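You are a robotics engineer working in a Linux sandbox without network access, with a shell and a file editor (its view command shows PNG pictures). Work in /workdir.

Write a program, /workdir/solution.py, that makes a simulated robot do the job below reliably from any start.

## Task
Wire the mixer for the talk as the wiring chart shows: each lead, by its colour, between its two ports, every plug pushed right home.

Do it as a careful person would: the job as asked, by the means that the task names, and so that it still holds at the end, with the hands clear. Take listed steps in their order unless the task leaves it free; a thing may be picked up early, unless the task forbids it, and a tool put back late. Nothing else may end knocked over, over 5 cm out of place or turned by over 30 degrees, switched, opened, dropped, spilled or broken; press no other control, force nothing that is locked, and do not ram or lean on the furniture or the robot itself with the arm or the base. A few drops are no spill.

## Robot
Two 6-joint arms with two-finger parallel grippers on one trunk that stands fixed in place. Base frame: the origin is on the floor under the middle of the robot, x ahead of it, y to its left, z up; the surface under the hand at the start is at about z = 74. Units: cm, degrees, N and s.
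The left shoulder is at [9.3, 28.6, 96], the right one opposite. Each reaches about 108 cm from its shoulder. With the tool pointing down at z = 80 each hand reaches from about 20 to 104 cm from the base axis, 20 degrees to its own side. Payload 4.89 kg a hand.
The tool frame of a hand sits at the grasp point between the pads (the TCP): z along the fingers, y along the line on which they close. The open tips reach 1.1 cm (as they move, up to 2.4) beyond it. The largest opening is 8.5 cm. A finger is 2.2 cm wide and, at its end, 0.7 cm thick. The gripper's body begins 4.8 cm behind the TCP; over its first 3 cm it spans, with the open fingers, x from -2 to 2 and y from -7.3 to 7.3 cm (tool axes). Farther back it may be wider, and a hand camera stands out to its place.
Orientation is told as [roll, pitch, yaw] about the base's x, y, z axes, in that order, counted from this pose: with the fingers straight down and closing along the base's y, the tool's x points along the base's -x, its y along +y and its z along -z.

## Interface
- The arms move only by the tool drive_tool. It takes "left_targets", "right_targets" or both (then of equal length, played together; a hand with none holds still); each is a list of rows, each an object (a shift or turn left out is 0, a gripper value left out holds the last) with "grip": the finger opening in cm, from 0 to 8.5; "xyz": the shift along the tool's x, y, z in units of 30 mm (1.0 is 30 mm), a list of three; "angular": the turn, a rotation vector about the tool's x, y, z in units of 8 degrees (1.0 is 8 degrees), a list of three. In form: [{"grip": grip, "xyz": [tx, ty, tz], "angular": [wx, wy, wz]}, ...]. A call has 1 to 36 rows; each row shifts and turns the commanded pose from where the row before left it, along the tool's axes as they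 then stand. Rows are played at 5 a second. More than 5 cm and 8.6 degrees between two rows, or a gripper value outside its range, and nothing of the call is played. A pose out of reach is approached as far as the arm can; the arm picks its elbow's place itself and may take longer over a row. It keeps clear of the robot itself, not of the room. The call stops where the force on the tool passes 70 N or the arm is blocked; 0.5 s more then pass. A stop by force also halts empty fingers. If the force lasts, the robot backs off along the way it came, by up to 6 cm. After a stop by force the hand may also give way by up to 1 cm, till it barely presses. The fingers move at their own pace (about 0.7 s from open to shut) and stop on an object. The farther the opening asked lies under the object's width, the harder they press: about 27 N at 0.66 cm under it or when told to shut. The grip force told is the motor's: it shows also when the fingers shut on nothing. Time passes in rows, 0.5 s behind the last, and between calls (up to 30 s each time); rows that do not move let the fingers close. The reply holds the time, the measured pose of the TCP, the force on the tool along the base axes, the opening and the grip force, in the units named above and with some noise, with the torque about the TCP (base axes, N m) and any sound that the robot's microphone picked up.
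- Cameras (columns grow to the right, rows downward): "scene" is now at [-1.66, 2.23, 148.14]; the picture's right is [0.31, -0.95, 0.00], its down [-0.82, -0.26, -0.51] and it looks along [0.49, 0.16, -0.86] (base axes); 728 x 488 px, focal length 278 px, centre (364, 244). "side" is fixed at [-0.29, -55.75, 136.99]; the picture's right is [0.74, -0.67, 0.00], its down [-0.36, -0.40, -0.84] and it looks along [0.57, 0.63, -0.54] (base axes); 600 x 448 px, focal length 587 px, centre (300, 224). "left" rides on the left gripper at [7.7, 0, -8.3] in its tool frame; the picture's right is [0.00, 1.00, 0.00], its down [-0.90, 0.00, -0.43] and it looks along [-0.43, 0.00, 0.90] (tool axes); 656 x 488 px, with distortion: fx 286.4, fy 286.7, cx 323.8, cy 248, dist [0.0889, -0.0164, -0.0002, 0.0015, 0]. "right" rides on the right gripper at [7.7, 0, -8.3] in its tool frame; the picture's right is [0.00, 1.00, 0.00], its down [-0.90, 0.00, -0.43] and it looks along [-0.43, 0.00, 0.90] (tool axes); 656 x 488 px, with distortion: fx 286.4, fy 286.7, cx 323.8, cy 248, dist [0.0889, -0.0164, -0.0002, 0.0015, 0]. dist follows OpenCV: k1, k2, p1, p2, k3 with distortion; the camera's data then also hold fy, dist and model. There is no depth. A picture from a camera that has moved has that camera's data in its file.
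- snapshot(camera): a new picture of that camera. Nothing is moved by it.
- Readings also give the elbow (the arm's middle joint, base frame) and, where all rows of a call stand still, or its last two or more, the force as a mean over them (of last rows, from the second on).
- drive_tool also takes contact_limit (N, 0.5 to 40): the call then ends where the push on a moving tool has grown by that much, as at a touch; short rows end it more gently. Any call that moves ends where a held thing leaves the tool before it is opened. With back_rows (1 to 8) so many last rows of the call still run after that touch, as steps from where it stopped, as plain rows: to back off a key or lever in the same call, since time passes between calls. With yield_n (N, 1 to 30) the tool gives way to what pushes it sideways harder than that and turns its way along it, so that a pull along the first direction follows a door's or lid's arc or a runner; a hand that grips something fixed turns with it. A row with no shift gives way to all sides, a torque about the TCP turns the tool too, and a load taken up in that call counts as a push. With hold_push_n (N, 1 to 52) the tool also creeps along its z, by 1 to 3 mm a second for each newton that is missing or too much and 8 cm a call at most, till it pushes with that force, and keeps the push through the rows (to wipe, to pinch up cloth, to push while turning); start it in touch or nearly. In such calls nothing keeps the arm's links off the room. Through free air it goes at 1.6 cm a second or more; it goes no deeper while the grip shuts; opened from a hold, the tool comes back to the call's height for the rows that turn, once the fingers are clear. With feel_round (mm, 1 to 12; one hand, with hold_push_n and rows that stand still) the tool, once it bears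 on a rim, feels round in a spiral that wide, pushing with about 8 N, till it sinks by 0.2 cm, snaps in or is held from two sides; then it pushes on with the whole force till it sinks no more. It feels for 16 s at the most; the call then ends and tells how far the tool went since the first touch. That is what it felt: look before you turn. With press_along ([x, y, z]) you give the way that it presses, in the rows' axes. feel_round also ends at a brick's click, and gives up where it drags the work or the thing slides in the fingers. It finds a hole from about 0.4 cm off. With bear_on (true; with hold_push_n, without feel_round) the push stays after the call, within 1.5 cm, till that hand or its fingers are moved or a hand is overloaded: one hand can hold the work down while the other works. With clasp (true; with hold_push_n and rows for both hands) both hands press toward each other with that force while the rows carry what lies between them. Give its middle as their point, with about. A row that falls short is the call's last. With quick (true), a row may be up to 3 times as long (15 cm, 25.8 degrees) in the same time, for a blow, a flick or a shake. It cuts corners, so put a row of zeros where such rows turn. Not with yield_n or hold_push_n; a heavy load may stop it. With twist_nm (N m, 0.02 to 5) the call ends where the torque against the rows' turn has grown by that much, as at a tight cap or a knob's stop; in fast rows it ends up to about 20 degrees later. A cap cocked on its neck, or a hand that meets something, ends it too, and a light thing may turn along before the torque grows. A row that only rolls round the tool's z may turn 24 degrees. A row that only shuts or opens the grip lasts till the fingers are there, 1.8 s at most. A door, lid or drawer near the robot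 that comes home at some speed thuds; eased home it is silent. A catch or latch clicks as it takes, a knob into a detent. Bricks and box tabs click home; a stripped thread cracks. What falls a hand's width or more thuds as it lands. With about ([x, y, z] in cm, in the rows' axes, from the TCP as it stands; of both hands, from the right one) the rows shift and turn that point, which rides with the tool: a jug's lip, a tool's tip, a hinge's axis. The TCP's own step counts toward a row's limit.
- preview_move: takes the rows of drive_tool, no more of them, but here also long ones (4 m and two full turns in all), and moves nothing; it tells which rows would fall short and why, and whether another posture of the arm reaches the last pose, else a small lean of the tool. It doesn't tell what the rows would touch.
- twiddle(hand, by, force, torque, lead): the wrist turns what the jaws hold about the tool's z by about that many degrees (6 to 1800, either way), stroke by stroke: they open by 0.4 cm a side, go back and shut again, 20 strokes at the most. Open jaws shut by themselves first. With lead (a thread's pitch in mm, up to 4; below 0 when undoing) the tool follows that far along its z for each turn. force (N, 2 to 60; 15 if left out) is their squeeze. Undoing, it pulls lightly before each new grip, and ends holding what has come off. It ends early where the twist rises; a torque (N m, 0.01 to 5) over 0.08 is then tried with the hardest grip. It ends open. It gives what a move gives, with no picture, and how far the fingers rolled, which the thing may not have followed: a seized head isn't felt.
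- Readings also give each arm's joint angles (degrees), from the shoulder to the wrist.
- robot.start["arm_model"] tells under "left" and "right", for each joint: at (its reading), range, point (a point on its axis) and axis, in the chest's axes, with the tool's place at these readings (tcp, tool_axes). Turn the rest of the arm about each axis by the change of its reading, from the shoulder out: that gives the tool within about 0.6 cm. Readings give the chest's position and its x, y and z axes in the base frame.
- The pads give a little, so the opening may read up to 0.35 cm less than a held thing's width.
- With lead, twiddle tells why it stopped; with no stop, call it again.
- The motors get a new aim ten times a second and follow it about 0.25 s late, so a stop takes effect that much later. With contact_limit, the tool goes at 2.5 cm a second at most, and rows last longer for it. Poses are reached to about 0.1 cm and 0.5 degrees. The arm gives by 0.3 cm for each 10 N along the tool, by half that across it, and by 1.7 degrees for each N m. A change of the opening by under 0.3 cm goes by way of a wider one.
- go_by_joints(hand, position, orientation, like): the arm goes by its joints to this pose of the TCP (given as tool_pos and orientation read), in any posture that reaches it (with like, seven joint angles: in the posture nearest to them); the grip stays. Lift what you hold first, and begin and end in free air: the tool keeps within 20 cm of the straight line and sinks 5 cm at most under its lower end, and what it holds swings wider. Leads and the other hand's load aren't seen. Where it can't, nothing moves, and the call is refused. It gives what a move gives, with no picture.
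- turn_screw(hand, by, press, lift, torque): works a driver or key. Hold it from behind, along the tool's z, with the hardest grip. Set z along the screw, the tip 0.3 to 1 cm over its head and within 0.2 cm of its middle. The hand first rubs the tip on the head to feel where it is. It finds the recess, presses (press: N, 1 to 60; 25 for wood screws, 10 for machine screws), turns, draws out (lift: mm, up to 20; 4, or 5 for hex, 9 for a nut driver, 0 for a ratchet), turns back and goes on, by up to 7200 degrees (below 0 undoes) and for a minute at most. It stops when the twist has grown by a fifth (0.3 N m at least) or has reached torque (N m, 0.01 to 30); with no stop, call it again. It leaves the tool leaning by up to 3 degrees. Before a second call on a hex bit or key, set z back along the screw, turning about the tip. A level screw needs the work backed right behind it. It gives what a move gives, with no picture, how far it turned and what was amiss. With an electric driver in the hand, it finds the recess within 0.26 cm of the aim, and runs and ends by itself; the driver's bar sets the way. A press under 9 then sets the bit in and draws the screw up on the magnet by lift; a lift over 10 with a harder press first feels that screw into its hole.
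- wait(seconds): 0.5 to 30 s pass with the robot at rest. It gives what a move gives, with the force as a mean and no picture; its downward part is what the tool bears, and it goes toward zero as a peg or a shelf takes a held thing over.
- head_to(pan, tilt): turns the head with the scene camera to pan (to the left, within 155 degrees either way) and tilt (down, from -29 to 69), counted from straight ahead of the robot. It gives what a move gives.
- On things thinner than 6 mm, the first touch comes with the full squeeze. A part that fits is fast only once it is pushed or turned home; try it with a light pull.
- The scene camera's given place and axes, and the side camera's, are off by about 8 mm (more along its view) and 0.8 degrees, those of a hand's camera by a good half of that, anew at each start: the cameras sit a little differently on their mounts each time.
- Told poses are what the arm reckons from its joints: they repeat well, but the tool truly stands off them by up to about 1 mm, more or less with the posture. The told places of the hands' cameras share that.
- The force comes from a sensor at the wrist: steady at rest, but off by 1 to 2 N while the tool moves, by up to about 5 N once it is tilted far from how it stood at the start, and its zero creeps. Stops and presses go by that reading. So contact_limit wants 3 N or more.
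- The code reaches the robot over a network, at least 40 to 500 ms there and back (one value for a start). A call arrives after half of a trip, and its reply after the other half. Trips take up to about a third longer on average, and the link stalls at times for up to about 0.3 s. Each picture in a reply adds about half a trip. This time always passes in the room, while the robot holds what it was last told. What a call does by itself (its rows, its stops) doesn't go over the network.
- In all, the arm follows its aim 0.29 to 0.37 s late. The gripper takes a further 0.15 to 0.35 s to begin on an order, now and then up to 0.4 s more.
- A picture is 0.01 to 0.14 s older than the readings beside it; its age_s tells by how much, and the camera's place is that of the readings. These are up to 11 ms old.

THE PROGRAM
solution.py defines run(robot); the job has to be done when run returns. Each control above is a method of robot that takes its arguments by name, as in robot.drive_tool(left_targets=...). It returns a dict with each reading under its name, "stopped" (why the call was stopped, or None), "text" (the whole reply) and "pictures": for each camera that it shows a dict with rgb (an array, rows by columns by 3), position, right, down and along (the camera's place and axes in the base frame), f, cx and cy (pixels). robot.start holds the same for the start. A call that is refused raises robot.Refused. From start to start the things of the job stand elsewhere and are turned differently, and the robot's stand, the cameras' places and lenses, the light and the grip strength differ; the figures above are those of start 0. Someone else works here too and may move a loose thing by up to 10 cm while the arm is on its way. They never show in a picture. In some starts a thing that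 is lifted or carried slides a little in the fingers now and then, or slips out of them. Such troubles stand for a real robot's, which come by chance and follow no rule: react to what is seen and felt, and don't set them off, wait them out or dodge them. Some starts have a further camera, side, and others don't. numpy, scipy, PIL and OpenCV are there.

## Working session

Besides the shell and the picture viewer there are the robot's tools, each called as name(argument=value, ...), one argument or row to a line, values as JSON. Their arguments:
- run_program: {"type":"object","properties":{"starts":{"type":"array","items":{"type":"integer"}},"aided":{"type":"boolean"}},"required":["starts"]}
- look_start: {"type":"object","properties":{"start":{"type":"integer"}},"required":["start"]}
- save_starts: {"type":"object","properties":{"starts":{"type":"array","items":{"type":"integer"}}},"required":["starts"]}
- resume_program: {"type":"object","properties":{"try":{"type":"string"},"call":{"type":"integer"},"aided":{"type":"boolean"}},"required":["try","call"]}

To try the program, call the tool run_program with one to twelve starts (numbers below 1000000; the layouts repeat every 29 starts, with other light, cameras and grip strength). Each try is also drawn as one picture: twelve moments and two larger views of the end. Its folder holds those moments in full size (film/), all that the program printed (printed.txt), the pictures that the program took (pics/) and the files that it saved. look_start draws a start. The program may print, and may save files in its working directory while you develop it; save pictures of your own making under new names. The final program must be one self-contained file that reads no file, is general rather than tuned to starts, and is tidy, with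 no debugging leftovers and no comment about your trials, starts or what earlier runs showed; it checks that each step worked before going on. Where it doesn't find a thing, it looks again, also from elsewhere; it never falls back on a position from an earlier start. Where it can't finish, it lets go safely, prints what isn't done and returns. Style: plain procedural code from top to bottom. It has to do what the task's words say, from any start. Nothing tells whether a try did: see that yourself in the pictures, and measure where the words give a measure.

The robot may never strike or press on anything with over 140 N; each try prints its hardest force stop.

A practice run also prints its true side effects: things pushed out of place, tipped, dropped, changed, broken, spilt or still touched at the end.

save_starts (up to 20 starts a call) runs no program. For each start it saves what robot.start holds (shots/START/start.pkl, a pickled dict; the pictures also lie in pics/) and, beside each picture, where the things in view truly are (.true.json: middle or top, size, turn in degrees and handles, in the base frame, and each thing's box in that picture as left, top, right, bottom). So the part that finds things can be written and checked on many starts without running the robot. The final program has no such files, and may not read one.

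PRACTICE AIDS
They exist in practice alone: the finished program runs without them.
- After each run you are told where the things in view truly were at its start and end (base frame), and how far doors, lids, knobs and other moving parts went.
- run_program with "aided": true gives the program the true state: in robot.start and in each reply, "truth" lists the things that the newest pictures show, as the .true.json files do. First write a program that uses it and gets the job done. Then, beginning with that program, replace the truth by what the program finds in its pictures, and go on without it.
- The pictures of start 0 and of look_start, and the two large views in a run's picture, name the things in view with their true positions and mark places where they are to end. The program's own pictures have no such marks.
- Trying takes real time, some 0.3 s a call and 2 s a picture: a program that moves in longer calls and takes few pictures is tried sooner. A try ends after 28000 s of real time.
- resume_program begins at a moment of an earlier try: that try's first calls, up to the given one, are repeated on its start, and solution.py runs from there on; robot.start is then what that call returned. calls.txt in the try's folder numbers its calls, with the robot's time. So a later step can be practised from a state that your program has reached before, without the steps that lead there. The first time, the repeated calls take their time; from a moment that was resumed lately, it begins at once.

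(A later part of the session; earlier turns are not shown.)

```bash
cd /workdir && sed -n 900,1465p solution.py
```

```text
    if not held(desk, hold):
        raise Barred(f'the fingers did not shut on the {plug.colour} lead alone')
    desk.mishaps.pop()
    return hold


def carry(desk, hold, goal, height=8.0):
    """Take a held plug to a stance without straining its lead."""
    hand = hold.hand
    route = find_route(desk, hand, goal, 2 * hold.plug.radius, height, plug_outline(hold))
    if route is None:
        raise Trouble(f'found no way for the {hold.colour} plug')
    guide(desk, hold, *route[1:])


def guide(desk, hold, *route, step=2.0):
    """Move a held plug along a route, stopping where it pulls or touches."""
    stopped = move(desk, hold.hand, *route, step=step, contact_limit=5.0)
    if not held(desk, hold):
        raise Trouble(f'the {hold.colour} plug slipped out of the fingers')
    if stopped or np.linalg.norm(stance(desk, hold.hand)[:3] - route[-1][:3]) > 1.5:
        raise Caught(f'the {hold.colour} lead is caught')


def lay_down(desk, hold, spot):
    """Put a held plug on the table and let go of it."""
    goal = stance_for(hold, np.r_[spot.centre[:2], desk.table + hold.plug.radius], spot.yaw)
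    carry(desk, hold, shifted(goal, 3 * UP), 6.0)
    touch_down(desk, hold.hand, goal)
    let_go(desk)


def let_go(desk):
    """Open the working hand and lift it clear."""
    hand = desk.hand
    move(desk, hand, shifted(stance(desk, hand), 0.1 * UP))
    set_grip(desk, hand, min(max(desk.reading[hand + '_gripper_width'] + 1.0, 2.2), WIDE))
    desk.hold = None
    lift_clear(desk)


def free_spot(desk, table, plug, hold, device, far=0.0):
    """A place and heading about that far from a plug where it would lie clean, and from where a hand could plug it in."""
    spots = [(abs(np.hypot(x, y) - far) + abs(turn) / 12 + 0.5 * max(-x, 0), x, y, turn)
             for x, y, turn in product(np.arange(-12, 12.1, 1.5), np.arange(-15, 15.1, 1.5), (0, 25, -25, 60, -60, 100, -100))]
    anchors = [socket(desk, *end)[0] - 6 * ahead(0) for end in desk.seated if end[0] == plug.colour]
    best = (np.inf, None)
    for cost, x, y, turn in sorted(spots):
        if cost > best[0]:
            break
        spot = lying(plug.colour, plug.centre + x * ahead(plug.yaw) + y * beside(plug.yaw), plug.yaw + turn)
        taut = any(np.linalg.norm(spot.centre - 3 * ahead(spot.yaw) - anchor) > CABLE - 4 for anchor in anchors)
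        if taut or not on_table(table, spot.centre):
            continue
        cost += 6 * clutter(table, spot, -3.5, 2.5, 0.0, 2.4) + 2 * clutter(table, spot, 2.5, 5.0, 0.0, 1.0)
        if cost < best[0] and can_take(desk, hold.hand, stance_for(hold, spot.centre, spot.yaw), plug, 1.0) and any(
                can_plug(desk, hand, plug.colour, device) and
                can_take(desk, hand, grasp_stance(desk, hand, spot), plug, 1.5) for hand in HANDS):
            best = (cost, spot)
    return best[1]


def shift_plug(desk, table, plug, device, far):
    """Move a plug that lies badly to where it can be taken properly; gives that spot, or None."""
    for (hand, grasp, crowded), _ in zip(any_grasps(desk, table, plug), range(8)):
        spot = free_spot(desk, table, plug, holding(desk, hand, plug, grasp), device, far)
        if spot:
            hold = pick_up(desk, hand, plug, grasp, crowded)
            back_out(desk, table, plug, hold)
            lay_down(desk, hold, spot)
            return spot
    return None


def drag_plug(desk, plug):
    """Draw a plug that the fingers can't get at into the open by its cable, the further the nearer it lies to the robot."""
    outward = max(40.0 - plug.centre[0], 0.0)
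    second, table = (look_down(desk, desk.hand, np.r_[plug.centre + [outward + forward, aside, 23.0], 0.0, 0.0, 0.0], 0.1, CABLE_RADIUS)
                     for forward, aside in ((-9.0, 5.0), (1.0, -2.0)))
    pieces = cable_pieces(table, second, plug) if table and second else []
    inward = np.clip((desk.ports['mixer'].centre[0] - 17.0 - plug.centre[0]) / 8, -0.8, 0.8) * ahead(0)
    pieces.sort(key=lambda piece: mishaps_near(desk, piece.centre, 3.0))
    for piece, hand, flip in product(pieces, (desk.hand, other(desk.hand)), (0, 180)):
        grasp = grasp_stance(desk, hand, piece, flip, 0.0, 0.0, 0.0)
        if not can_take(desk, hand, grasp, piece) or not can_get_to(desk, hand, grasp):
            continue
        x, y, _ = (piece.centre - plug.centre) / np.linalg.norm(piece.centre - plug.centre) + inward
        for length, turn in product((10.0 + 0.4 * outward, 8.0), (0, 20, -20, 40, -40, 60, -60)):
            way = length * ahead(np.degrees(np.arctan2(y, x)) + turn)
            route = [shifted(grasp, 1.5 * UP), shifted(grasp, 1.5 * UP + way)]
            end = piece.centre + way
            if (way @ (piece.centre - plug.centre) > 0 and (on_table(table, end) or on_table(second, end))
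                    and within_reach(hand, route) and clearance(desk, route, 1.5) > 0.2):
                pick_up(desk, hand, piece, grasp)
                move(desk, hand, *route, step=1.0, contact_limit=5.0)
                return let_go(desk)
    raise Trouble(f'the {plug.colour} plug and its cable lie out of reach of the fingers')


def back_out(desk, table, plug, hold):
    """Draw a plug that was just taken out from under any lead that crosses its pin."""
    tip = BARREL / 2 + PIN[plug.colour]
    if clutter(table, plug, BARREL / 2 + 0.3, tip + 0.2, 0.45, 0.9) > CLEAN:
        start = stance(desk, hold.hand)
        goal = shifted(start, -(PIN[plug.colour] + 0.8) * ahead(plug.yaw))
        if clearance(desk, [start, goal], 2 * plug.radius) > 0.2:
            move(desk, hold.hand, goal, step=0.5, contact_limit=5.0)


def take_plug(desk, plug, device):
    """Get a plug into the hand that will plug it in, level and pointing the way the hand does."""
    colour = plug.colour
    for attempt in range(4):
        middle = (plug.centre[1] + socket(desk, colour, device)[0][1]) / 2
        hands = [hand for hand in sorted(HANDS, key=lambda hand: -HANDS[hand] * middle) if can_plug(desk, hand, colour, device)]
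        if not hands:
            raise Trouble(f'no hand reaches the port of the {colour} plug')
        plug, table = inspect_plug(desk, hands[0], plug)
        for hand in hands:
            grasp = grasp_stance(desk, hand, plug)
            clean = lies_clean(table, plug) or attempt > 1 and pad_clutter(table, plug, GRASP_AT) < CLEAN
            if clean and can_take(desk, hand, grasp, plug) and can_get_to(desk, hand, grasp):
                hold = pick_up(desk, hand, plug, grasp)
                set_grip(desk, hand, 0.0)
                back_out(desk, table, plug, hold)
                return hold
        plug = attempt < 3 and shift_plug(desk, table, plug, device, 2.0 + 4.0 * attempt)
        if not plug:
            break
    raise Barred(f'the {colour} plug does not lie where it can be taken')


def empty_hand(desk, device, caught):
    """After a step that failed: lay down what the working hand holds, where it lay before if it is caught, and lift the hand."""
    hold, desk.maps = desk.hold, {}
    if hold and held(desk, hold):
        here = stance(desk, hold.hand)
        below = lying(hold.colour, np.r_[here[0] - 4, here[1], desk.table], here[3] - hold.turn)
        spot = None if caught else free_spot(desk, table_map(desk, look(desk, hold.hand), 0.12), below, hold, device)
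        try:
            return lay_down(desk, hold, spot or hold.plug)
        except Trouble:
            here = stance(desk, hold.hand)
            touch_down(desk, hold.hand, shifted(here, (desk.table + FINGERTIP - here[2]) * UP))
    if desk.hand and stance(desk, desk.hand)[2] < desk.table + 18:
        let_go(desk)
    desk.hold = None


# ---------------------------------------------------------------- plugging in

def arc_points(hand_at, centre, axis, along, radius, angles):
    """Points on the upper side of a circle round a held plug's axis, in the base frame."""
    axes = tool_axes(*hand_at[3:])
    side = np.array([0.0, 1.0, 0.0])
    ring = np.outer(np.cos(angles), np.cross(axis, side)) + np.outer(np.sin(angles), side)
    return hand_at[:3] + (centre[..., None, :] + along * axis + radius * ring) @ axes.T


def pitched(axis, angle):
    """A held plug's axis with its tip raised by an angle."""
    return Rotation.from_rotvec([0.0, -angle, 0.0], degrees=True).apply(axis)


def measure_hold(desk, hold, view):
    """How a held plug has moved: along itself, across and along the fingers, and its pitch; None if it is unclear."""
    hand_at, rgb, radius = stance(desk, hold.hand), view['image'], hold.plug.radius
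    shade = rgb[..., 2] - 0.7 * rgb[..., 0] if hold.colour == 'white' else tint(rgb, hold.colour)
    shade = np.maximum(shade, 0) / (rgb.max(-1) + 25)
    along, across = np.meshgrid(np.arange(-1.3, 1.3, 0.02), np.arange(-0.3, 0.3, 0.02))
    centres = hold.centre + along[..., None] * hold.axis + across[..., None] * [0.0, 1.0, 0.0]
    angles = np.linspace(-1.3, 1.3, 15)
    marks = ((BARREL / 2 - 0.05, radius - 0.02, 1), (-BARREL / 2, 0.58 * radius, -1))
    seen, clear = [], []
    for end, size, sign in marks:
        inner, outer = (sample(view, arc_points(hand_at, centres, hold.axis, end + gap, size + gap, angles), shade)
                        for gap in (-0.09, 0.09))
        edge = cv2.GaussianBlur(np.sqrt(np.maximum(sign * (inner - outer), 0)).mean(-1), (0, 0), 1.5) ** 2
        best = centres[np.unravel_index(edge.argmax(), edge.shape)]
        seen.append(project(view, arc_points(hand_at, best, hold.axis, end, size, [0.0]))[0])
        clear.append(edge.max())

    def misses(change):
        centre, axis = hold.centre + change[0] * hold.axis + [0.0, change[1], change[2]], pitched(hold.axis, change[3])
        model = [project(view, arc_points(hand_at, centre, axis, end, size, [0.0]))[0] for end, size, _ in marks]
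        return np.r_[np.ravel(np.subtract(model, seen)) / 0.7, change / [0.2, 0.2, 0.2, 3.0]]

    change = least_squares(misses, np.zeros(4)).x
    return change if min(clear) > 0.07 else None


def plug_stance(desk, hold, device, gap, offset=(0.0, 0.0)):
    """The stance with a held plug's barrel that far in front of its port, and offset to the left and upward."""
    centre, yaw = socket(desk, hold.colour, device)
    centre = np.r_[centre[:2], desk.table + PORT_HEIGHT + SAG + offset[1]] + offset[0] * beside(yaw)
    return stance_for(hold, centre - (BARREL / 2 + gap) * ahead(yaw), yaw)


def sight_port(desk, hold, device):
    """Carry a plug to above its port, and measure the port anew."""
    for side in (2.25, -2.25, 6.75, -6.75):
        carry(desk, hold, plug_stance(desk, hold, device, 4.85, (side, 11.0)))
        moved = update_port(desk, hold.hand, look(desk, hold.hand), hold.colour, device)
        if moved is not None and moved < 1.5:
            return
    raise Trouble(f'the port of the {hold.colour} plug is not to be seen')


def line_up(desk, hold, device):
    """Hold a plug in front of its port, and allow for how it has moved in the fingers; gives that hold."""
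    gap = 4.2 if within_reach(hold.hand, [plug_stance(desk, hold, device, 4.5)]) else max(PIN[hold.colour] + 0.9, 2.6)
    guide(desk, hold, plug_stance(desk, hold, device, gap + 0.65, (0.0, 3.0)), plug_stance(desk, hold, device, gap))
    change = measure_hold(desk, hold, look(desk, hold.hand))
    if change is None:
        return hold
    along, across, sunk, pitch = change - np.clip(change, [0, 0, -0.07, -1.2], [0, 0, 0.07, 1.2])
    hold = SimpleNamespace(**dict(vars(hold), centre=hold.centre + along * hold.axis + [0.0, across, sunk],
                                  axis=pitched(hold.axis, pitch), lean=hold.lean - [pitch, 0.0]))
    if not -8 < pitch < 6 or max(abs(along), abs(sunk)) > 0.6:
        raise Trouble(f'the {hold.colour} plug sits askew in the fingers')
    return hold


def feel(desk, hold, lever):
    """The force on a hand, and the torque in N cm about a point that rides with it."""
    arm = tool_axes(*stance(desk, hold.hand)[3:]) @ lever
    torque = 100 * np.array(desk.reading[hold.hand + '_wrist_torque']) - np.cross(arm, force(desk, hold.hand))
    return np.array([force(desk, hold.hand), torque])


def nudge(desk, hold, shift, turn=np.zeros(3), lever=np.zeros(3)):
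    """Shift a hand's aim a little and turn it about a point; tells whether something was heard to snap."""
    axes = tool_axes(*stance(desk, hold.hand)[3:])
    shift = shift - np.cross(np.radians(turn), axes @ lever)
    drive(desk, hold.hand, [{'xyz': (shift @ axes / 3).tolist(), 'angular': (turn @ axes / 8).tolist()}])
    return 'snap' in desk.reading['text']


def regrip(desk, hold, slid):
    """Let go of a plug that stands in its socket, and take it again level and further back by as much as it slid."""
    now = stance(desk, hold.hand)
    yaw = now[3] - hold.turn
    centre = now[:3] + tool_axes(*now[3:]) @ hold.centre - slid * ahead(yaw)
    set_grip(desk, hold.hand, 2 * hold.plug.radius + 0.6)
    move(desk, hold.hand, stance_for(hold, np.r_[centre[:2], desk.table + PORT_HEIGHT], yaw))
    set_grip(desk, hold.hand, 0.0)


def push_home(desk, hold, device, offset):
    """Push a plug into its port step by step, giving way to all sides; tells how it ended and how deep it went.

    Bearing down on the socket keeps a light device from sliding away while the plug passes the catch. If the
    device slides even so, the plug goes on without side load until the rail behind the device holds against it.
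    """
    hand, pin, yaw = hold.hand, PIN[hold.colour], desk.ports[device].yaw
    axes = np.array([ahead(yaw), beside(yaw), UP])
    home = plug_stance(desk, hold, device, 0.0, offset)
    tip, lever = (hold.centre + (BARREL / 2 + part * pin) * hold.axis for part in (1.0, 0.6))

    def tip_error():
        now = stance(desk, hand)
        return axes @ (now[:3] + tool_axes(*now[3:]) @ tip - home[:3] - tool_axes(*home[3:]) @ tip)

    guide(desk, hold, shifted(home, -(pin + 0.45) * axes[0]), step=0.5)
    drive(desk, hand, [{}, {}])
    rest = feel(desk, hold, lever)
    result, bearing_down, easy_depth, regrips = 'stuck', True, -pin, 0
    for _ in range(90):
        depth, aside = tip_error()[0], tip_error()[1:]
        (pull, sideways, down), twist = (feel(desk, hold, lever) - rest) @ axes.T
        if depth < max(0.4 - pin, -1.5) and -pull > (6.0 if depth < 0.22 - pin else 9.0):
            result = 'missed'
            break
        easy_depth = depth if -pull < 14.5 else easy_depth
        if -pull > 25.0 or depth > easy_depth + 0.6:
            regrips += 1
            if regrips > 2:
                break
            regrip(desk, hold, depth - easy_depth)
            bearing_down = False
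            continue
        if depth > 10.0 or not held(desk, hold):
            break
        bearing_down &= depth < 0.35 and (-pull < 14.5 or depth < -0.1)
        step, turn = 0.3 if 0.5 - pin < depth < -1.4 or depth > 0.35 and -pull < 8.5 else 0.17, np.zeros(3)
        if depth < 0.15 - pin and -pull < 1.5:
            give = -0.7 * aside
        else:
            wanted = np.interp(depth, [-1.3, -0.5], [2.0, 7.0]) if bearing_down and -pull > 4.0 and depth > 0.25 - pin else 0.5
            give = np.array([0.012 * sideways, 0.02 * (down - wanted)])
            step *= 0.3 if abs(wanted - down) > 3.0 else 1.0
            turn[1:] = 0.07 * (twist - np.clip(twist, -10, 10))[1:] * (abs(stance(desk, hand) - home)[[4, 3]] < [4, 20])
        if nudge(desk, hold, np.r_[step, np.clip(give, -0.09, 0.09)] @ axes, turn @ axes, lever):
            nudge(desk, hold, 0.12 * axes[0])
            depth, result = tip_error()[0] - 0.1, 'home'
            break
    for _ in range(5):
        load = axes @ (feel(desk, hold, lever) - rest)[0]
        if np.linalg.norm(load) > 3.0 and result != 'missed':
            nudge(desk, hold, np.clip(load * [0.014, 0.012, 0.02], -0.2, 0.2) @ axes)
    return result, depth


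def plug_in(desk, hold, device):
    """Seat a held plug in its port, feeling round for the hole if it misses, and let go of it."""
    hand, colour = hold.hand, hold.colour
    sight_port(desk, hold, device)
    port = desk.ports[device]
    for count, offset in enumerate(PROBES):
        if count % 3 == 0:
            aimed = line_up(desk, hold, device)
        result, depth = push_home(desk, aimed, device, offset)
        way = ahead(port.yaw)
        if result == 'home':
            if depth > 2.5:
                # The device has slid: it is drawn back to its place by the seated plug.
                before = stance(desk, hand)
                move(desk, hand, shifted(before, -depth * way), step=0.3, contact_limit=9.0)
                move(desk, hand, shifted(stance(desk, hand), 0.8 * way), step=0.15, contact_limit=20.0)
                depth += (stance(desk, hand) - before)[:3] @ way
            port.centre = port.centre + max(depth - 0.1, 0.0) * way
            desk.seated.add((colour, device))
            set_grip(desk, hand, 2 * RADIUS[colour] + 1.2)
            desk.hold = None
            return lift_clear(desk, 0.6)
        if result == 'stuck':
            move(desk, hand, shifted(stance(desk, hand), -(depth + PIN[colour] + 0.8) * way), step=0.4)
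            break
        nudge(desk, hold, -(depth + PIN[colour] + 0.6) * way)
    raise Trouble(f'the {colour} plug did not go home')


# ---------------------------------------------------------------- freeing a lead

def lift_microphone(desk, hand, name):
    """Take a microphone by its head and hold it out to the hand's side; gives the way that it went."""
    port = desk.ports[name]
    foot, axes = port.centre - PORT_HEIGHT * UP, np.array([ahead(port.yaw), beside(port.yaw), UP])
    head = foot + HEAD @ axes
    rest = SimpleNamespace(**dict(vars(desk), ports={key: value for key, value in desk.ports.items() if key != name}))
    for tilt, turn in product(range(0, 70, 10), (0, -20, 20, -40, 40)):
        grasp = at(hand, head, bearing(hand, head) + turn, tilt)
        route = [shifted(grasp, 9 * UP), grasp]
        if within_reach(hand, route, -1.0) and clearance(rest, route, WIDE) > 1.5:
            break
    else:
        raise Trouble(f'the {hand} hand does not reach the {CHART[name][0]}')
    travel(desk, hand, route[0], WIDE)
    if not move(desk, hand, grasp, step=0.5, contact_limit=5.0):
        corners = foot + np.array(list(product((0, 5, 10), (-4, 0, 4), (0, 7.8)))) @ axes
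        aside, rest.reading = at(hand, [46.0, 45.0 * HANDS[hand], head[2] + 16.0], 0.0, tilt), desk.reading
        way = find_route(rest, hand, aside, WIDE, HEAD[2] + 6.0, [(corners - head) @ tool_axes(*grasp[3:])])
        if way and 4.0 < set_grip(desk, hand, 0.0) < 6.0:
            move(desk, hand, shifted(way[0], [-1.0, 0.0, 2.0]), shifted(way[0], [-1.0, 0.0, 6.0]), step=0.5)
            if force(desk, hand)[2] < -8.0:
                move(desk, hand, *way[1:], step=2.0)
                desk.ports, desk.hand, desk.busy, desk.maps = rest.ports, None, hand, {}
                return way
    set_grip(desk, hand, WIDE)
    move(desk, hand, route[0], step=1.0)
    raise Trouble(f'the {CHART[name][0]} could not be lifted')


def put_microphone_back(desk, name, port, route):
    """Stand a lifted microphone in its place again, a little off the rail, and let go once it is right down."""
    park(desk)
    hand = desk.hand = desk.busy
    desk.busy, desk.maps = None, {}
    move(desk, hand, *route[:0:-1], step=2.0)
    for back in (1.0, 2.0, 3.5):
        move(desk, hand, shifted(route[0], [-back, 0.0, 7.0]), step=1.0)
        move(desk, hand, shifted(route[0], [-back, 0.0, -1.5]), step=0.3, contact_limit=10.0)
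        if stance(desk, hand)[2] < route[0][2] + 2.0:
            break
    for _ in range(8):
        if force(desk, hand)[2] < -4.0:
            move(desk, hand, shifted(stance(desk, hand), -0.25 * UP))
    set_grip(desk, hand, WIDE)
    move(desk, hand, shifted(stance(desk, hand), 9 * UP), step=1.0)
    port.centre, desk.ports[name] = port.centre - back * ahead(0), port


def draw_forward(desk, hand, colour, port):
    """Draw a lead by its outer plug towards the robot, till it is off the place of a lifted device."""
    place = lying(colour, port.centre + 5.0 * ahead(port.yaw), port.yaw)
    for back, out in ((23, 0), (19, 14), (23, -10)):
        plug, table = inspect_plug(desk, hand, plug_for(desk, colour, colour))
        front = port.centre + [-back, HANDS[hand] * out, 0.0]
        spots = [place.centre, front] if plug.centre[0] > port.centre[0] else [front]
        for taker, grasp, crowded in any_grasps(desk, table, plug):
            route = [shifted(grasp, UP)] + [np.r_[spot[:2], grasp[2] + 4.0, grasp[3:]] for spot in spots]
            if taker == hand and within_reach(hand, route) and clearance(desk, route, 1.5) > 0.2:
                break
        else:
            continue
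        pick_up(desk, hand, plug, grasp, crowded)
        if move(desk, hand, *route, step=1.0, contact_limit=4.0):
            move(desk, hand, shifted(stance(desk, hand), 2.0 * ahead(0)))
        touch_down(desk, hand, shifted(stance(desk, hand), (grasp[2] - stance(desk, hand)[2]) * UP))
        let_go(desk)
        table = look_down(desk, hand, np.r_[place.centre + [0.0, 0.0, 22.0], 0.0, 0.0, 0.0], 0.1, CABLE_RADIUS)
        points = place.centre + level_grid((-5.5, 5.0), (-4.2, 4.2), 0.0, 0.1) @ [ahead(port.yaw), beside(port.yaw), UP]
        if table and 0.01 * np.sum(on_map(table, table.shares[colour], points) > 0.5) < 0.3:
            return
    raise Trouble(f'the {colour} lead stays under a microphone')


def free_lead(desk, colour):
    """Where microphones stand on a lead, lift them in turn with one hand while the other draws the lead out."""
    plugs = search_plugs(desk, colour)
    line = np.linspace(plugs[0].centre, plugs[-1].centre, 60)
    microphones = [name for name in COLOURS if CASES[name] is MICROPHONE]
    for name in sorted(microphones, key=lambda name: -abs(offside(desk, desk.ports[name].centre))):
        port = desk.ports[name]
        if np.linalg.norm((line - port.centre - 5.0 * ahead(port.yaw))[:, :2], axis=1).min() < 3.8:
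            hand = 'left' if offside(desk, port.centre) > 0 else 'right'
            route = lift_microphone(desk, other(hand), name)
            try:
                draw_forward(desk, hand, colour, port)
            except (Trouble, desk.robot.Refused) as trouble:
                print(f'{colour} lead: {trouble}')
                empty_hand(desk, colour, True)
            put_microphone_back(desk, name, port, route)


# ---------------------------------------------------------------- the job

def survey(desk):
    """Lift the hands, find the devices and fit the hands' cameras."""
    for hand in HANDS:
        start = stance(desk, hand)
        move(desk, hand, shifted(start, max(desk.table + 33 - start[2], 0) * UP))
        desk.hand = hand
        park(desk)
    views, fitted = find_devices(desk), []
    for hand in ('right', 'left'):
        fitted += calibrate(desk, hand, views[hand])
    for colour in COLOURS:
        port = desk.ports[colour]
        port.yaw = face_heading(facing(fitted, port), port.centre, colour)


def offside(desk, point):
    """How far to the left of the mixer a point lies."""
    return point[1] - desk.ports['mixer'].centre[1]


def plug_for(desk, colour, device):
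    """The loose plug of a lead for one of its ports: for the device, the one on the device's side."""
    side = np.sign(offside(desk, desk.ports[colour].centre)) * (-1 if device == 'mixer' else 1)
    return max(search_plugs(desk, colour), key=lambda plug: side * plug.centre[1])


def draw_out(desk, hold):
    """Draw a lead outward by its held plug until its other end is out from under the leads that are done."""
    mixer = desk.ports['mixer'].centre
    side = np.sign(offside(desk, desk.ports[hold.colour].centre))
    places = sorted(mixer[0] - np.arange(10.0, 27.0, 2.0), key=lambda x: abs(x - hold.plug.centre[0] + 3.0))
    for out, x in product((63, 59, 55), places):
        goal = stance_for(hold, np.r_[x, mixer[1] + side * out, desk.table + 16], 90.0 * side)
        route = find_route(desk, hold.hand, goal, 1.4, 14.0, plug_outline(hold))
        if route and clearance(desk, [goal], 1.4) > 1.5:
            move(desk, hold.hand, *route[1:], step=2.0, contact_limit=5.0)
            break
    desk.drawn.add(hold.colour)


def connect(desk, colour, device, tries):
    """Put one end of a lead into its port, trying anew where a step fails."""
    barred = False
    for _ in range(tries):
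        try:
            if barred:
                drag_plug(desk, plug_for(desk, colour, device))
            barred = False
            hold = take_plug(desk, plug_for(desk, colour, device), device)
            loops = {lead for lead, end in desk.seated if end == 'mixer'}
            if loops and device != 'mixer' and colour not in loops | desk.drawn:
                draw_out(desk, hold)
            return plug_in(desk, hold, device)
        except (Trouble, desk.robot.Refused) as trouble:
            print(f'{colour} lead: {trouble}')
            barred = isinstance(trouble, (Barred, Caught)) and not barred
            empty_hand(desk, device, isinstance(trouble, Caught))


def work_through(desk, ends):
    """Connect these ends in turn; one that fails waits for the others, which may clear its way."""
    for tries, end in product((2, 4), ends):
        if end not in desk.seated:
            connect(desk, *end, tries)


def wire_side(desk, side, any_order):
    """Connect the devices on one side of the mixer: the leads go into the devices first, then into the mixer."""
    leads = [colour for colour in COLOURS if side * offside(desk, desk.ports[colour].centre) > 0]

    def turn(colour):
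        try:
            distance = desk.ports['mixer'].centre[0] - plug_for(desk, colour, colour).centre[0]
        except Trouble:
            return np.inf
        return -distance if distance > 22.5 and desk.seated else distance

    # Plugs near the devices go first, before a seated plug bars the way to them. Where leads are
    # to be drawn out, a plug near the table's edge goes before these, so that it isn't swept over.
    first = sorted((colour for colour in leads if (colour, colour) not in desk.seated), key=turn)
    work_through(desk, [(colour, colour) for colour in first])
    then = sorted(leads, key=lambda colour: -side * slot(colour))
    work_through(desk, [(colour, 'mixer') for colour in then if any_order or (colour, colour) in desk.seated])


def check_ports(desk):
    """Look at the ports that are thought to be done; one that shows no plug of its colour is to be done again."""
    along, across = np.meshgrid(np.arange(-5.5, 1.5, 0.1), np.arange(-2.0, 2.0, 0.1))
    tables = []
    for colour, device in sorted(desk.seated, key=lambda end: socket(desk, *end)[0][1]):
        centre, yaw = socket(desk, colour, device)
        points = centre + along[..., None] * ahead(yaw) + across[..., None] * beside(yaw)

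        def plugged():
            return any(cv2.blur(on_map(table, table.shares[colour], points), (24, 9)).max() > 0.75 for table in tables if table)

        for back, aside in ((8, 8), (3, 0), (12, -6)):
            if not plugged():
                goal = np.r_[centre[0] - back, centre[1] + aside, desk.table + 28, 0.0, 0.0, 0.0]
                tables.append(look_down(desk, desk.hand or 'right', goal, 0.12, PORT_HEIGHT))
        if not plugged():
            desk.seated.remove((colour, device))


def undone(desk):
    return [(colour, device) for colour in COLOURS for device in (colour, 'mixer') if (colour, device) not in desk.seated]


def wire_all(desk):
    """Connect both sides and check the ports, going over what is left a few times."""
    survey(desk)
    for colour in COLOURS:
        try:
            free_lead(desk, colour)
        except Trouble as trouble:
            print(f'{colour} lead: {trouble}')
    for turn in range(3):
        for side in HANDS.values():
            wire_side(desk, side, turn > 0 or not desk.drawn and side > 0)
        check_ports(desk)
        if not undone(desk):
            return


def run(robot):
    desk = SimpleNamespace(robot=robot, reading=robot.start, hand=None, busy=None, hold=None, table=TABLE, ports={}, port_levels={},
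                           seated=set(), drawn=set(), maps={}, mishaps=[],
                           mounts={hand: np.zeros(6) for hand in HANDS}, touch={hand: 0.0 for hand in HANDS})
    for step in (wire_all, park):
        try:
            step(desk)
        except (Trouble, robot.Refused) as trouble:
            print(trouble)
            empty_hand(desk, 'mixer', True)
    for colour, device in undone(desk):
        name, label = CHART[colour]
        print(f'Not done: the {colour} lead is not in ' + (f'{label} of the mixer.' if device == 'mixer' else f'the {name}.'))
    if not undone(desk):
        print('All five leads are wired as the chart shows.')
```

```bash
cd /workdir && python3 -m pyflakes solution.py 2>&1 | head; ls runs/034_start239; grep -v '^ ' runs/034_start239/printed.txt | grep -n -i -B12 -A12 "did not go home" | cut -c1-260 | head -80
```

```text
python3.13: No module named pyflakes
calls.txt
film
film.png
log.pkl
notes.txt
pics
printed.txt
replies.txt
solution.py
1:white lead: the white plug did not go home
2-white lead: the fingers came down on something at the white plug
3-white lead: the white plug does not lie where it can be taken
4-All five leads are wired as the chart shows.
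```

```bash
cd /workdir && grep -n -i -B22 -A6 "did not go home" runs/034_start240/printed.txt | cut -c1-420 | head -80
```

```text
1:blue lead: the blue plug did not go home
2-All five leads are wired as the chart shows.
```

```bash
cd /workdir && cat tmp/nt.sh; grep -n -i "push\|missed\|stuck" runs/034_start239/notes.txt | cut -c1-700 | head -40
```

```text
#!/bin/bash
# nt.sh RUN from to : condensed notes
awk -v a=${2:-0} -v b=${3:-99999} '{n=$2; gsub(/[#\]]/,"",n); if (n+0>=a && n+0<=b) print}' runs/$1/notes.txt | grep -v " inhand \| squeezed \| port " | sed -E 's/([0-9]\.[0-9]{2})[0-9]+/\1/g; s/(home|missed|stuck) -.* ([-0-9.]+:[-0-9]+\([^ ]*( [-0-9.]+ SNAP [-0-9]+)?) turned.*/\1 .. \2/; s/stopped in row.*tool got//' | cut -c1-230
82:[913s #569] white mixer (0.0, 0.0) stuck -1.86:-0(0,0)[-0.06,0.01] -1.64:-0(0,0)[0.03,-0.03] -1.47:0(-0,1)[0.02,-0.01] -1.32:0(-0,0)[-0.00,-0.03] -1.20:0(-0,-0)[0.02,-0.02] -1.04:2(0,-1) -0.86:1(2,-2) -0.72:4(0,0) -0.54:3(0,0) -0.42:4(1,1) -0.40:5(0,3) -0.34:6(0,2) -0.34:7(0,3) -0.32:7(0,4) -0.32:9(-0,4)[14,-0] -0.32:11(-1,4)[12,-1] -0.24:15(-0,3) -0.16:15(-1,6) -0.13:19(-1,6)[18,-1] -0.14:24(-1,6) -0.03:25(-1,7) turned [-0.21, -2.22, -0.3]
```

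```bash
cd /workdir && grep -n -i "push\|missed\|stuck" runs/034_start240/notes.txt | cut -c1-900 | head -40
```

```text
24:[207s #127] blue blue (0.0, 0.0) missed -3.44:-0(0,0)[0.04,-0.05] -3.36:0(-0,1)[-0.00,-0.03] -3.12:0(0,0)[-0.01,0.05] -2.94:-0(-1,0)[0.05,0.04] -2.79:-0(0,1)[-0.08,-0.03] -2.65:0(-0,1) -2.58:4(1,2) -2.50:7(1,3) -2.08:1(0,3) -1.84:1(1,2) -1.75:7(1,2) -1.56:12(1,4) turned [-0.06, -0.2, 0.0]
25:[220s #140] blue blue (0.0, 0.22) missed -3.43:-0(0,0)[-0.06,-0.01] -3.34:0(1,-0)[0.05,-0.03] -3.13:1(0,-0)[0.02,0.04] -2.96:1(0,0)[-0.02,0.04] -2.80:1(-1,0)[0.04,-0.05] -2.59:1(0,0) -2.50:1(1,0) -2.16:1(2,0) -1.80:1(0,0) -1.73:6(1,1)[-27,-3] -1.50:9(-1,3)[-20,-3] turned [-0.23, 1.6, 0.1]
26:[230s #150] blue blue (0.0, -0.22) missed -3.45:-0(0,0)[0.02,0.01] -3.22:0(-0,-0)[-0.04,0.05] -3.11:1(0,0)[0.06,-0.06] -2.93:1(0,0)[0.03,0.02] -2.83:0(1,1)[0.04,0.02] -2.68:2(0,0) -2.66:7(1,1) -2.65:10(-1,2) turned [-0.31, -0.2, -0.19]
28:[248s #165] blue blue (0.2, 0.1) missed -3.46:-0(0,0)[0.01,-0.03] -3.36:-0(-0,-0)[-0.00,-0.04] -3.13:-0(-0,-1)[0.05,-0.04] -2.96:-0(-0,0)[0.05,0.02] -2.78:0(-1,-1)[0.01,-0.02] -2.67:-1(-0,-0) -2.47:2(-1,0)[-13,3] -2.12:1(-3,1) -1.84:0(-2,1)[14,2] -1.71:6(-1,3) -1.59:11(-1,5) turned [0.0, -0.19, 0.19]
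29:[258s #175] blue blue (-0.2, 0.1) missed -3.41:-0(0,0)[0.02,0.04] -3.32:0(-0,0)[0.01,0.03] -3.11:1(-1,0)[-0.05,-0.07] -2.90:1(-1,-0)[-0.06,0.01] -2.79:1(-1,-0)[0.01,-0.00] -2.61:1(0,-0) -2.60:6(0,1)[-15,5] -2.47:9(2,3)[-14,9] turned [0.37, 1.11, 0.1]
30:[269s #186] blue blue (0.2, -0.12) missed -3.51:-0(0,0)[-0.01,0.03] -3.27:0(-0,0)[0.07,0.02] -3.08:0(0,-0)[-0.09,0.01] -2.96:0(-0,-0)[-0.00,0.01] -2.75:-0(0,-0)[0.08,0.01] -2.65:-0(0,-0) -2.63:6(1,2) -2.63:9(2,2) -2.62:14(1,3) turned [-0.4, -0.39, 0.19]
32:[283s #198] blue blue (-0.2, -0.12) missed -3.52:-0(0,0)[0.02,-0.04] -3.29:-0(0,0)[-0.01,-0.06] -3.08:-0(-0,-1)[0.06,0.02] -2.98:-0(0,-0)[0.05,0.01] -2.77:0(-0,-0)[-0.01,-0.00] -2.67:2(0,-1) -2.65:6(1,0) -2.64:9(1,3)[13,-1] turned [0.19, -0.46, -0.19]
33:[298s #212] blue blue (0.0, 0.44) missed -3.42:-0(0,0)[-0.01,-0.06] -3.30:-1(0,0)[-0.01,0.02] -3.07:-0(0,1)[0.07,-0.01] -2.91:-1(-0,1)[0.03,-0.01] -2.73:-1(0,0)[-0.01,-0.02] -2.61:-1(0,1)[16,-1] -2.53:3(1,-1)[12,-2] -2.26:0(1,-3)[20,-2] -2.13:0(1,-3)[22,-1] -2.06:-1(1,-2) -1.81:2(2,-1)[12,1] -1.74:10(3,2) turned [0.13, -2.46, 0.29]
34:[308s #222] blue blue (0.0, -0.44) missed -3.43:-0(0,0)[0.02,-0.02] -3.33:1(-0,0)[-0.01,-0.04] -3.10:0(-0,0)[-0.03,0.08] -2.93:0(-1,0)[0.03,-0.03] -2.75:0(-1,-0)[-0.00,-0.04] -2.66:2(-0,0) -2.63:7(-1,1) -2.62:12(2,3) turned [0.12, -0.36, -0.09]
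```

```bash
cd /workdir && tmp/nt.sh 034_start240 90 300; ls runs/034_start240/pics | head -70 | tr '\n' ' '; cat tmp/show.py
```

```text
[162s #99] inspect blue [46.45, 30.56, 74.55] 90.0 1.20 clean True 0.0
[177s #107] pick blue left [46.45, 29.84, 76.59, 90.0, 15.0, 0.0] above 0.03 gap 0.09 width 1.4 F [-0.2, -0.1, 0.2] 11.4 hold [-0.18, 0.0, 2.15]
[207s #127] blue blue (0.0, 0.0) missed .. -1.56:12(1,4)
[220s #140] blue blue (0.0, 0.22) missed .. -1.50:9(-1,3)[-20,-3]
[230s #150] blue blue (0.0, -0.22) missed .. -2.65:10(-1,2)
[248s #165] blue blue (0.2, 0.1) missed .. -1.59:11(-1,5)
[258s #175] blue blue (-0.2, 0.1) missed .. -2.47:9(2,3)[-14,9]
[269s #186] blue blue (0.2, -0.12) missed .. -2.62:14(1,3)
[283s #198] blue blue (-0.2, -0.12) missed .. -2.64:9(1,3)[13,-1]
[298s #212] blue blue (0.0, 0.44) missed .. -1.74:10(3,2)
[308s #222] blue blue (0.0, -0.44) missed .. -2.62:12(2,3)
[309s #223] TROUBLE blue blue the blue plug did not go home
[335s #237] search blue [([54.0, 23.1], 14, 1.02), ([56.0, -20.6], -78, 1.02)]
[340s #240] inspect blue [54.05, 23.1, 74.55] 13.5 1.22 clean True 0.0
[355s #248] pick blue left [53.35, 22.93, 76.59, 13.5, 15.0, 0.0] above 0.01 gap 0.07 width 1.4 F [0.0, -0.3, 1.0] 11.7 hold [-0.23, -0.0, 2.16]
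[394s #277] blue blue (0.0, 0.0) home .. -0.23:9(2,4) -0.09 SNAP 13
[411s #288] search yellow [([50.6, -20.3], -88, 1.09), ([50.6, 32.2], 88, 1.02)]
[415s #291] inspect yellow [50.64, 32.26, 74.55] 91.5 1.11 clean True 0.0
[430s #299] pick yellow left [50.66, 31.5, 76.59, 91.5, 15.0, 0.0] above -0.02 gap 0.04 width 1.12 F [0.1, -0.3, 0.1] 12.0 hold [-0.13, 0.0, 2.33]
000_left.json 000_left.png 000_right.json 000_right.png 000_scene.json 000_scene.png 000_side.json 000_side.png 008_left.json 008_left.png 012_left.json 012_left.png 018_right.json 018_right.png 021_right.json 021_right.png 025_right.json 025_right.png 029_right.json 029_right.png 032_right.json 032_right.png 036_right.json 036_right.png 040_right.json 040_right.png 043_right.json 043_right.png 046_right.json 046_right.png 050_right.json 050_right.png 057_left.json 057_left.png 060_left.json 060_left.png 064_left.json 064_left.png 067_left.json 067_left.png 071_left.json 071_left.png 074_left.json 074_left.png 077_left.json 077_left.png 081_left.json 081_left.png 085_left.json 085_left.png 089_left.json 089_left.png 093_left.json 093_left.png 097_left.json 097_left.png 120_left.json 120_left.png 135_left.json 135_left.png 137_left.json 137_left.png 180_left.json 180_left.png 218_left.json 218_left.png 256_left.json 256_left.png 267_left.json 267_left.png exec(open('tmp/lib.py').read())
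# show.py run ncols scale crop(u0,v0,u1,v1|-) call-numbers...
d=sys.argv[1]; L=pickle.load(open(d+'/log.pkl','rb')); n=int(sys.argv[2]); sc=float(sys.argv[3]); crop=sys.argv[4]
F=sorted([f for f in glob.glob(d+'/pics/*.png') if '/000_' not in f],key=lambda f:int(f.split('/')[-1].split('_')[0]))[-len(L):]
ims=[]
for a in sys.argv[5:]:
    i=min(range(len(L)),key=lambda i:abs(L[i]['n']-int(a)))
    im=cv2.imread(F[i])
    if crop!='-':
        u0,v0,u1,v1=map(int,crop.split(',')); im=im[v0:v1,u0:u1]
        im=(255*(im/255.)**0.65).astype(np.uint8)
    im=cv2.resize(im,None,fx=sc,fy=sc,interpolation=cv2.INTER_CUBIC if sc>1 else cv2.INTER_AREA)
    cv2.putText(im,f"#{L[i]['n']} {L[i]['cam'][0]}",(4,16),0,.55,(0,255,255),1); ims.append(im)
cv2.imwrite('tmp/a.png',tile(ims,n))
```

View /workdir/runs/034_start240/film.png

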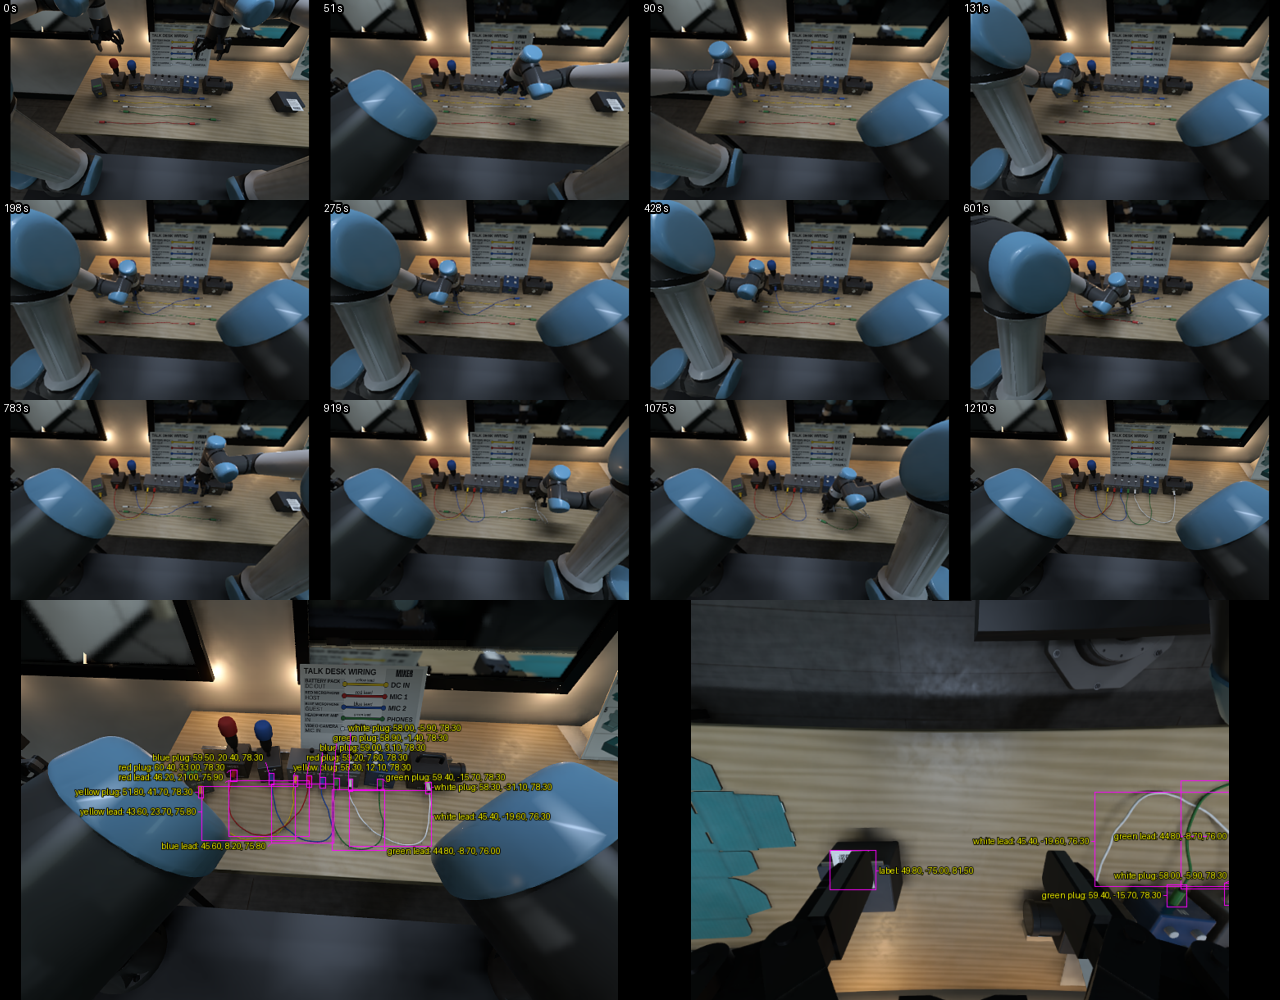

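```bash
cd /workdir && grep -n "port \|inhand" runs/034_start240/notes.txt | head -14 | cut -c1-250; python3 tmp/show.py runs/034_start240 2 1 - 111 114 153 200 253 256
```

```text
22:[188s #112] port blue blue [60.01, 20.45, 78.15] 12.85 moved [-0.01, 0.02, 0.0]
23:[194s #114] inhand blue left raw [-0.43, -1.94, -0.04, 2.66] clear [0.2800000011920929, 0.2800000011920929] change [0.04, -0.01, 0.04, -3.4]
27:[235s #153] inhand blue left raw [0.91, -0.96, 1.0, 2.99] clear [0.2800000011920929, 0.28999999165534973] change [0.05, 0.04, 0.01, -2.89]
31:[273s #189] inhand blue left raw [0.47, -1.69, 1.01, 2.0] clear [0.2800000011920929, 0.2800000011920929] change [0.03, 0.03, 0.03, -2.76]
39:[366s #253] port blue blue [60.05, 20.44, 78.15] 13.02 moved [0.04, -0.01, 0.0]
40:[372s #255] inhand blue left raw [0.9, -0.24, 0.56, -2.01] clear [0.28999999165534973, 0.2800000011920929] change [-0.04, 0.03, 0.02, 1.29]
45:[442s #304] port yellow yellow [53.27, 42.32, 78.15] 24.0 moved [-0.02, -0.06, 0.0]
46:[447s #306] inhand yellow left raw [-0.49, 3.11, 0.52, -0.67] clear [0.3400000035762787, 0.46000000834465027] change [-0.0, 0.0, -0.1, 2.96]
51:[511s #347] port red red [60.92, 32.94, 78.15] -1.75 moved [-0.02, -0.02, 0.0]
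52:[517s #349] inhand red left raw [0.88, 0.73, 0.04, -1.7] clear [0.3199999928474426, 0.4399999976158142] change [-0.03, 0.02, -0.01, 1.84]
60:[620s #412] port yellow mixer [59.85, 11.99, 78.15] -2.01 moved [-0.01, -0.03, 0.0]
61:[626s #414] inhand yellow left raw [-0.45, 0.48, 0.54, -1.35] clear [0.41999998688697815, 0.4300000071525574] change [-0.03, 0.0, -0.01, 1.35]
66:[688s #452] port red mixer [59.7, 7.52, 78.15] -1.73 moved [0.01, 0.03, 0.0]
67:[694s #454] inhand red left raw [-0.43, -0.97, -0.47, -2.73] clear [0.4699999988079071, 0.4000000059604645] change [-0.07, -0.02, 0.04, 1.22]
```

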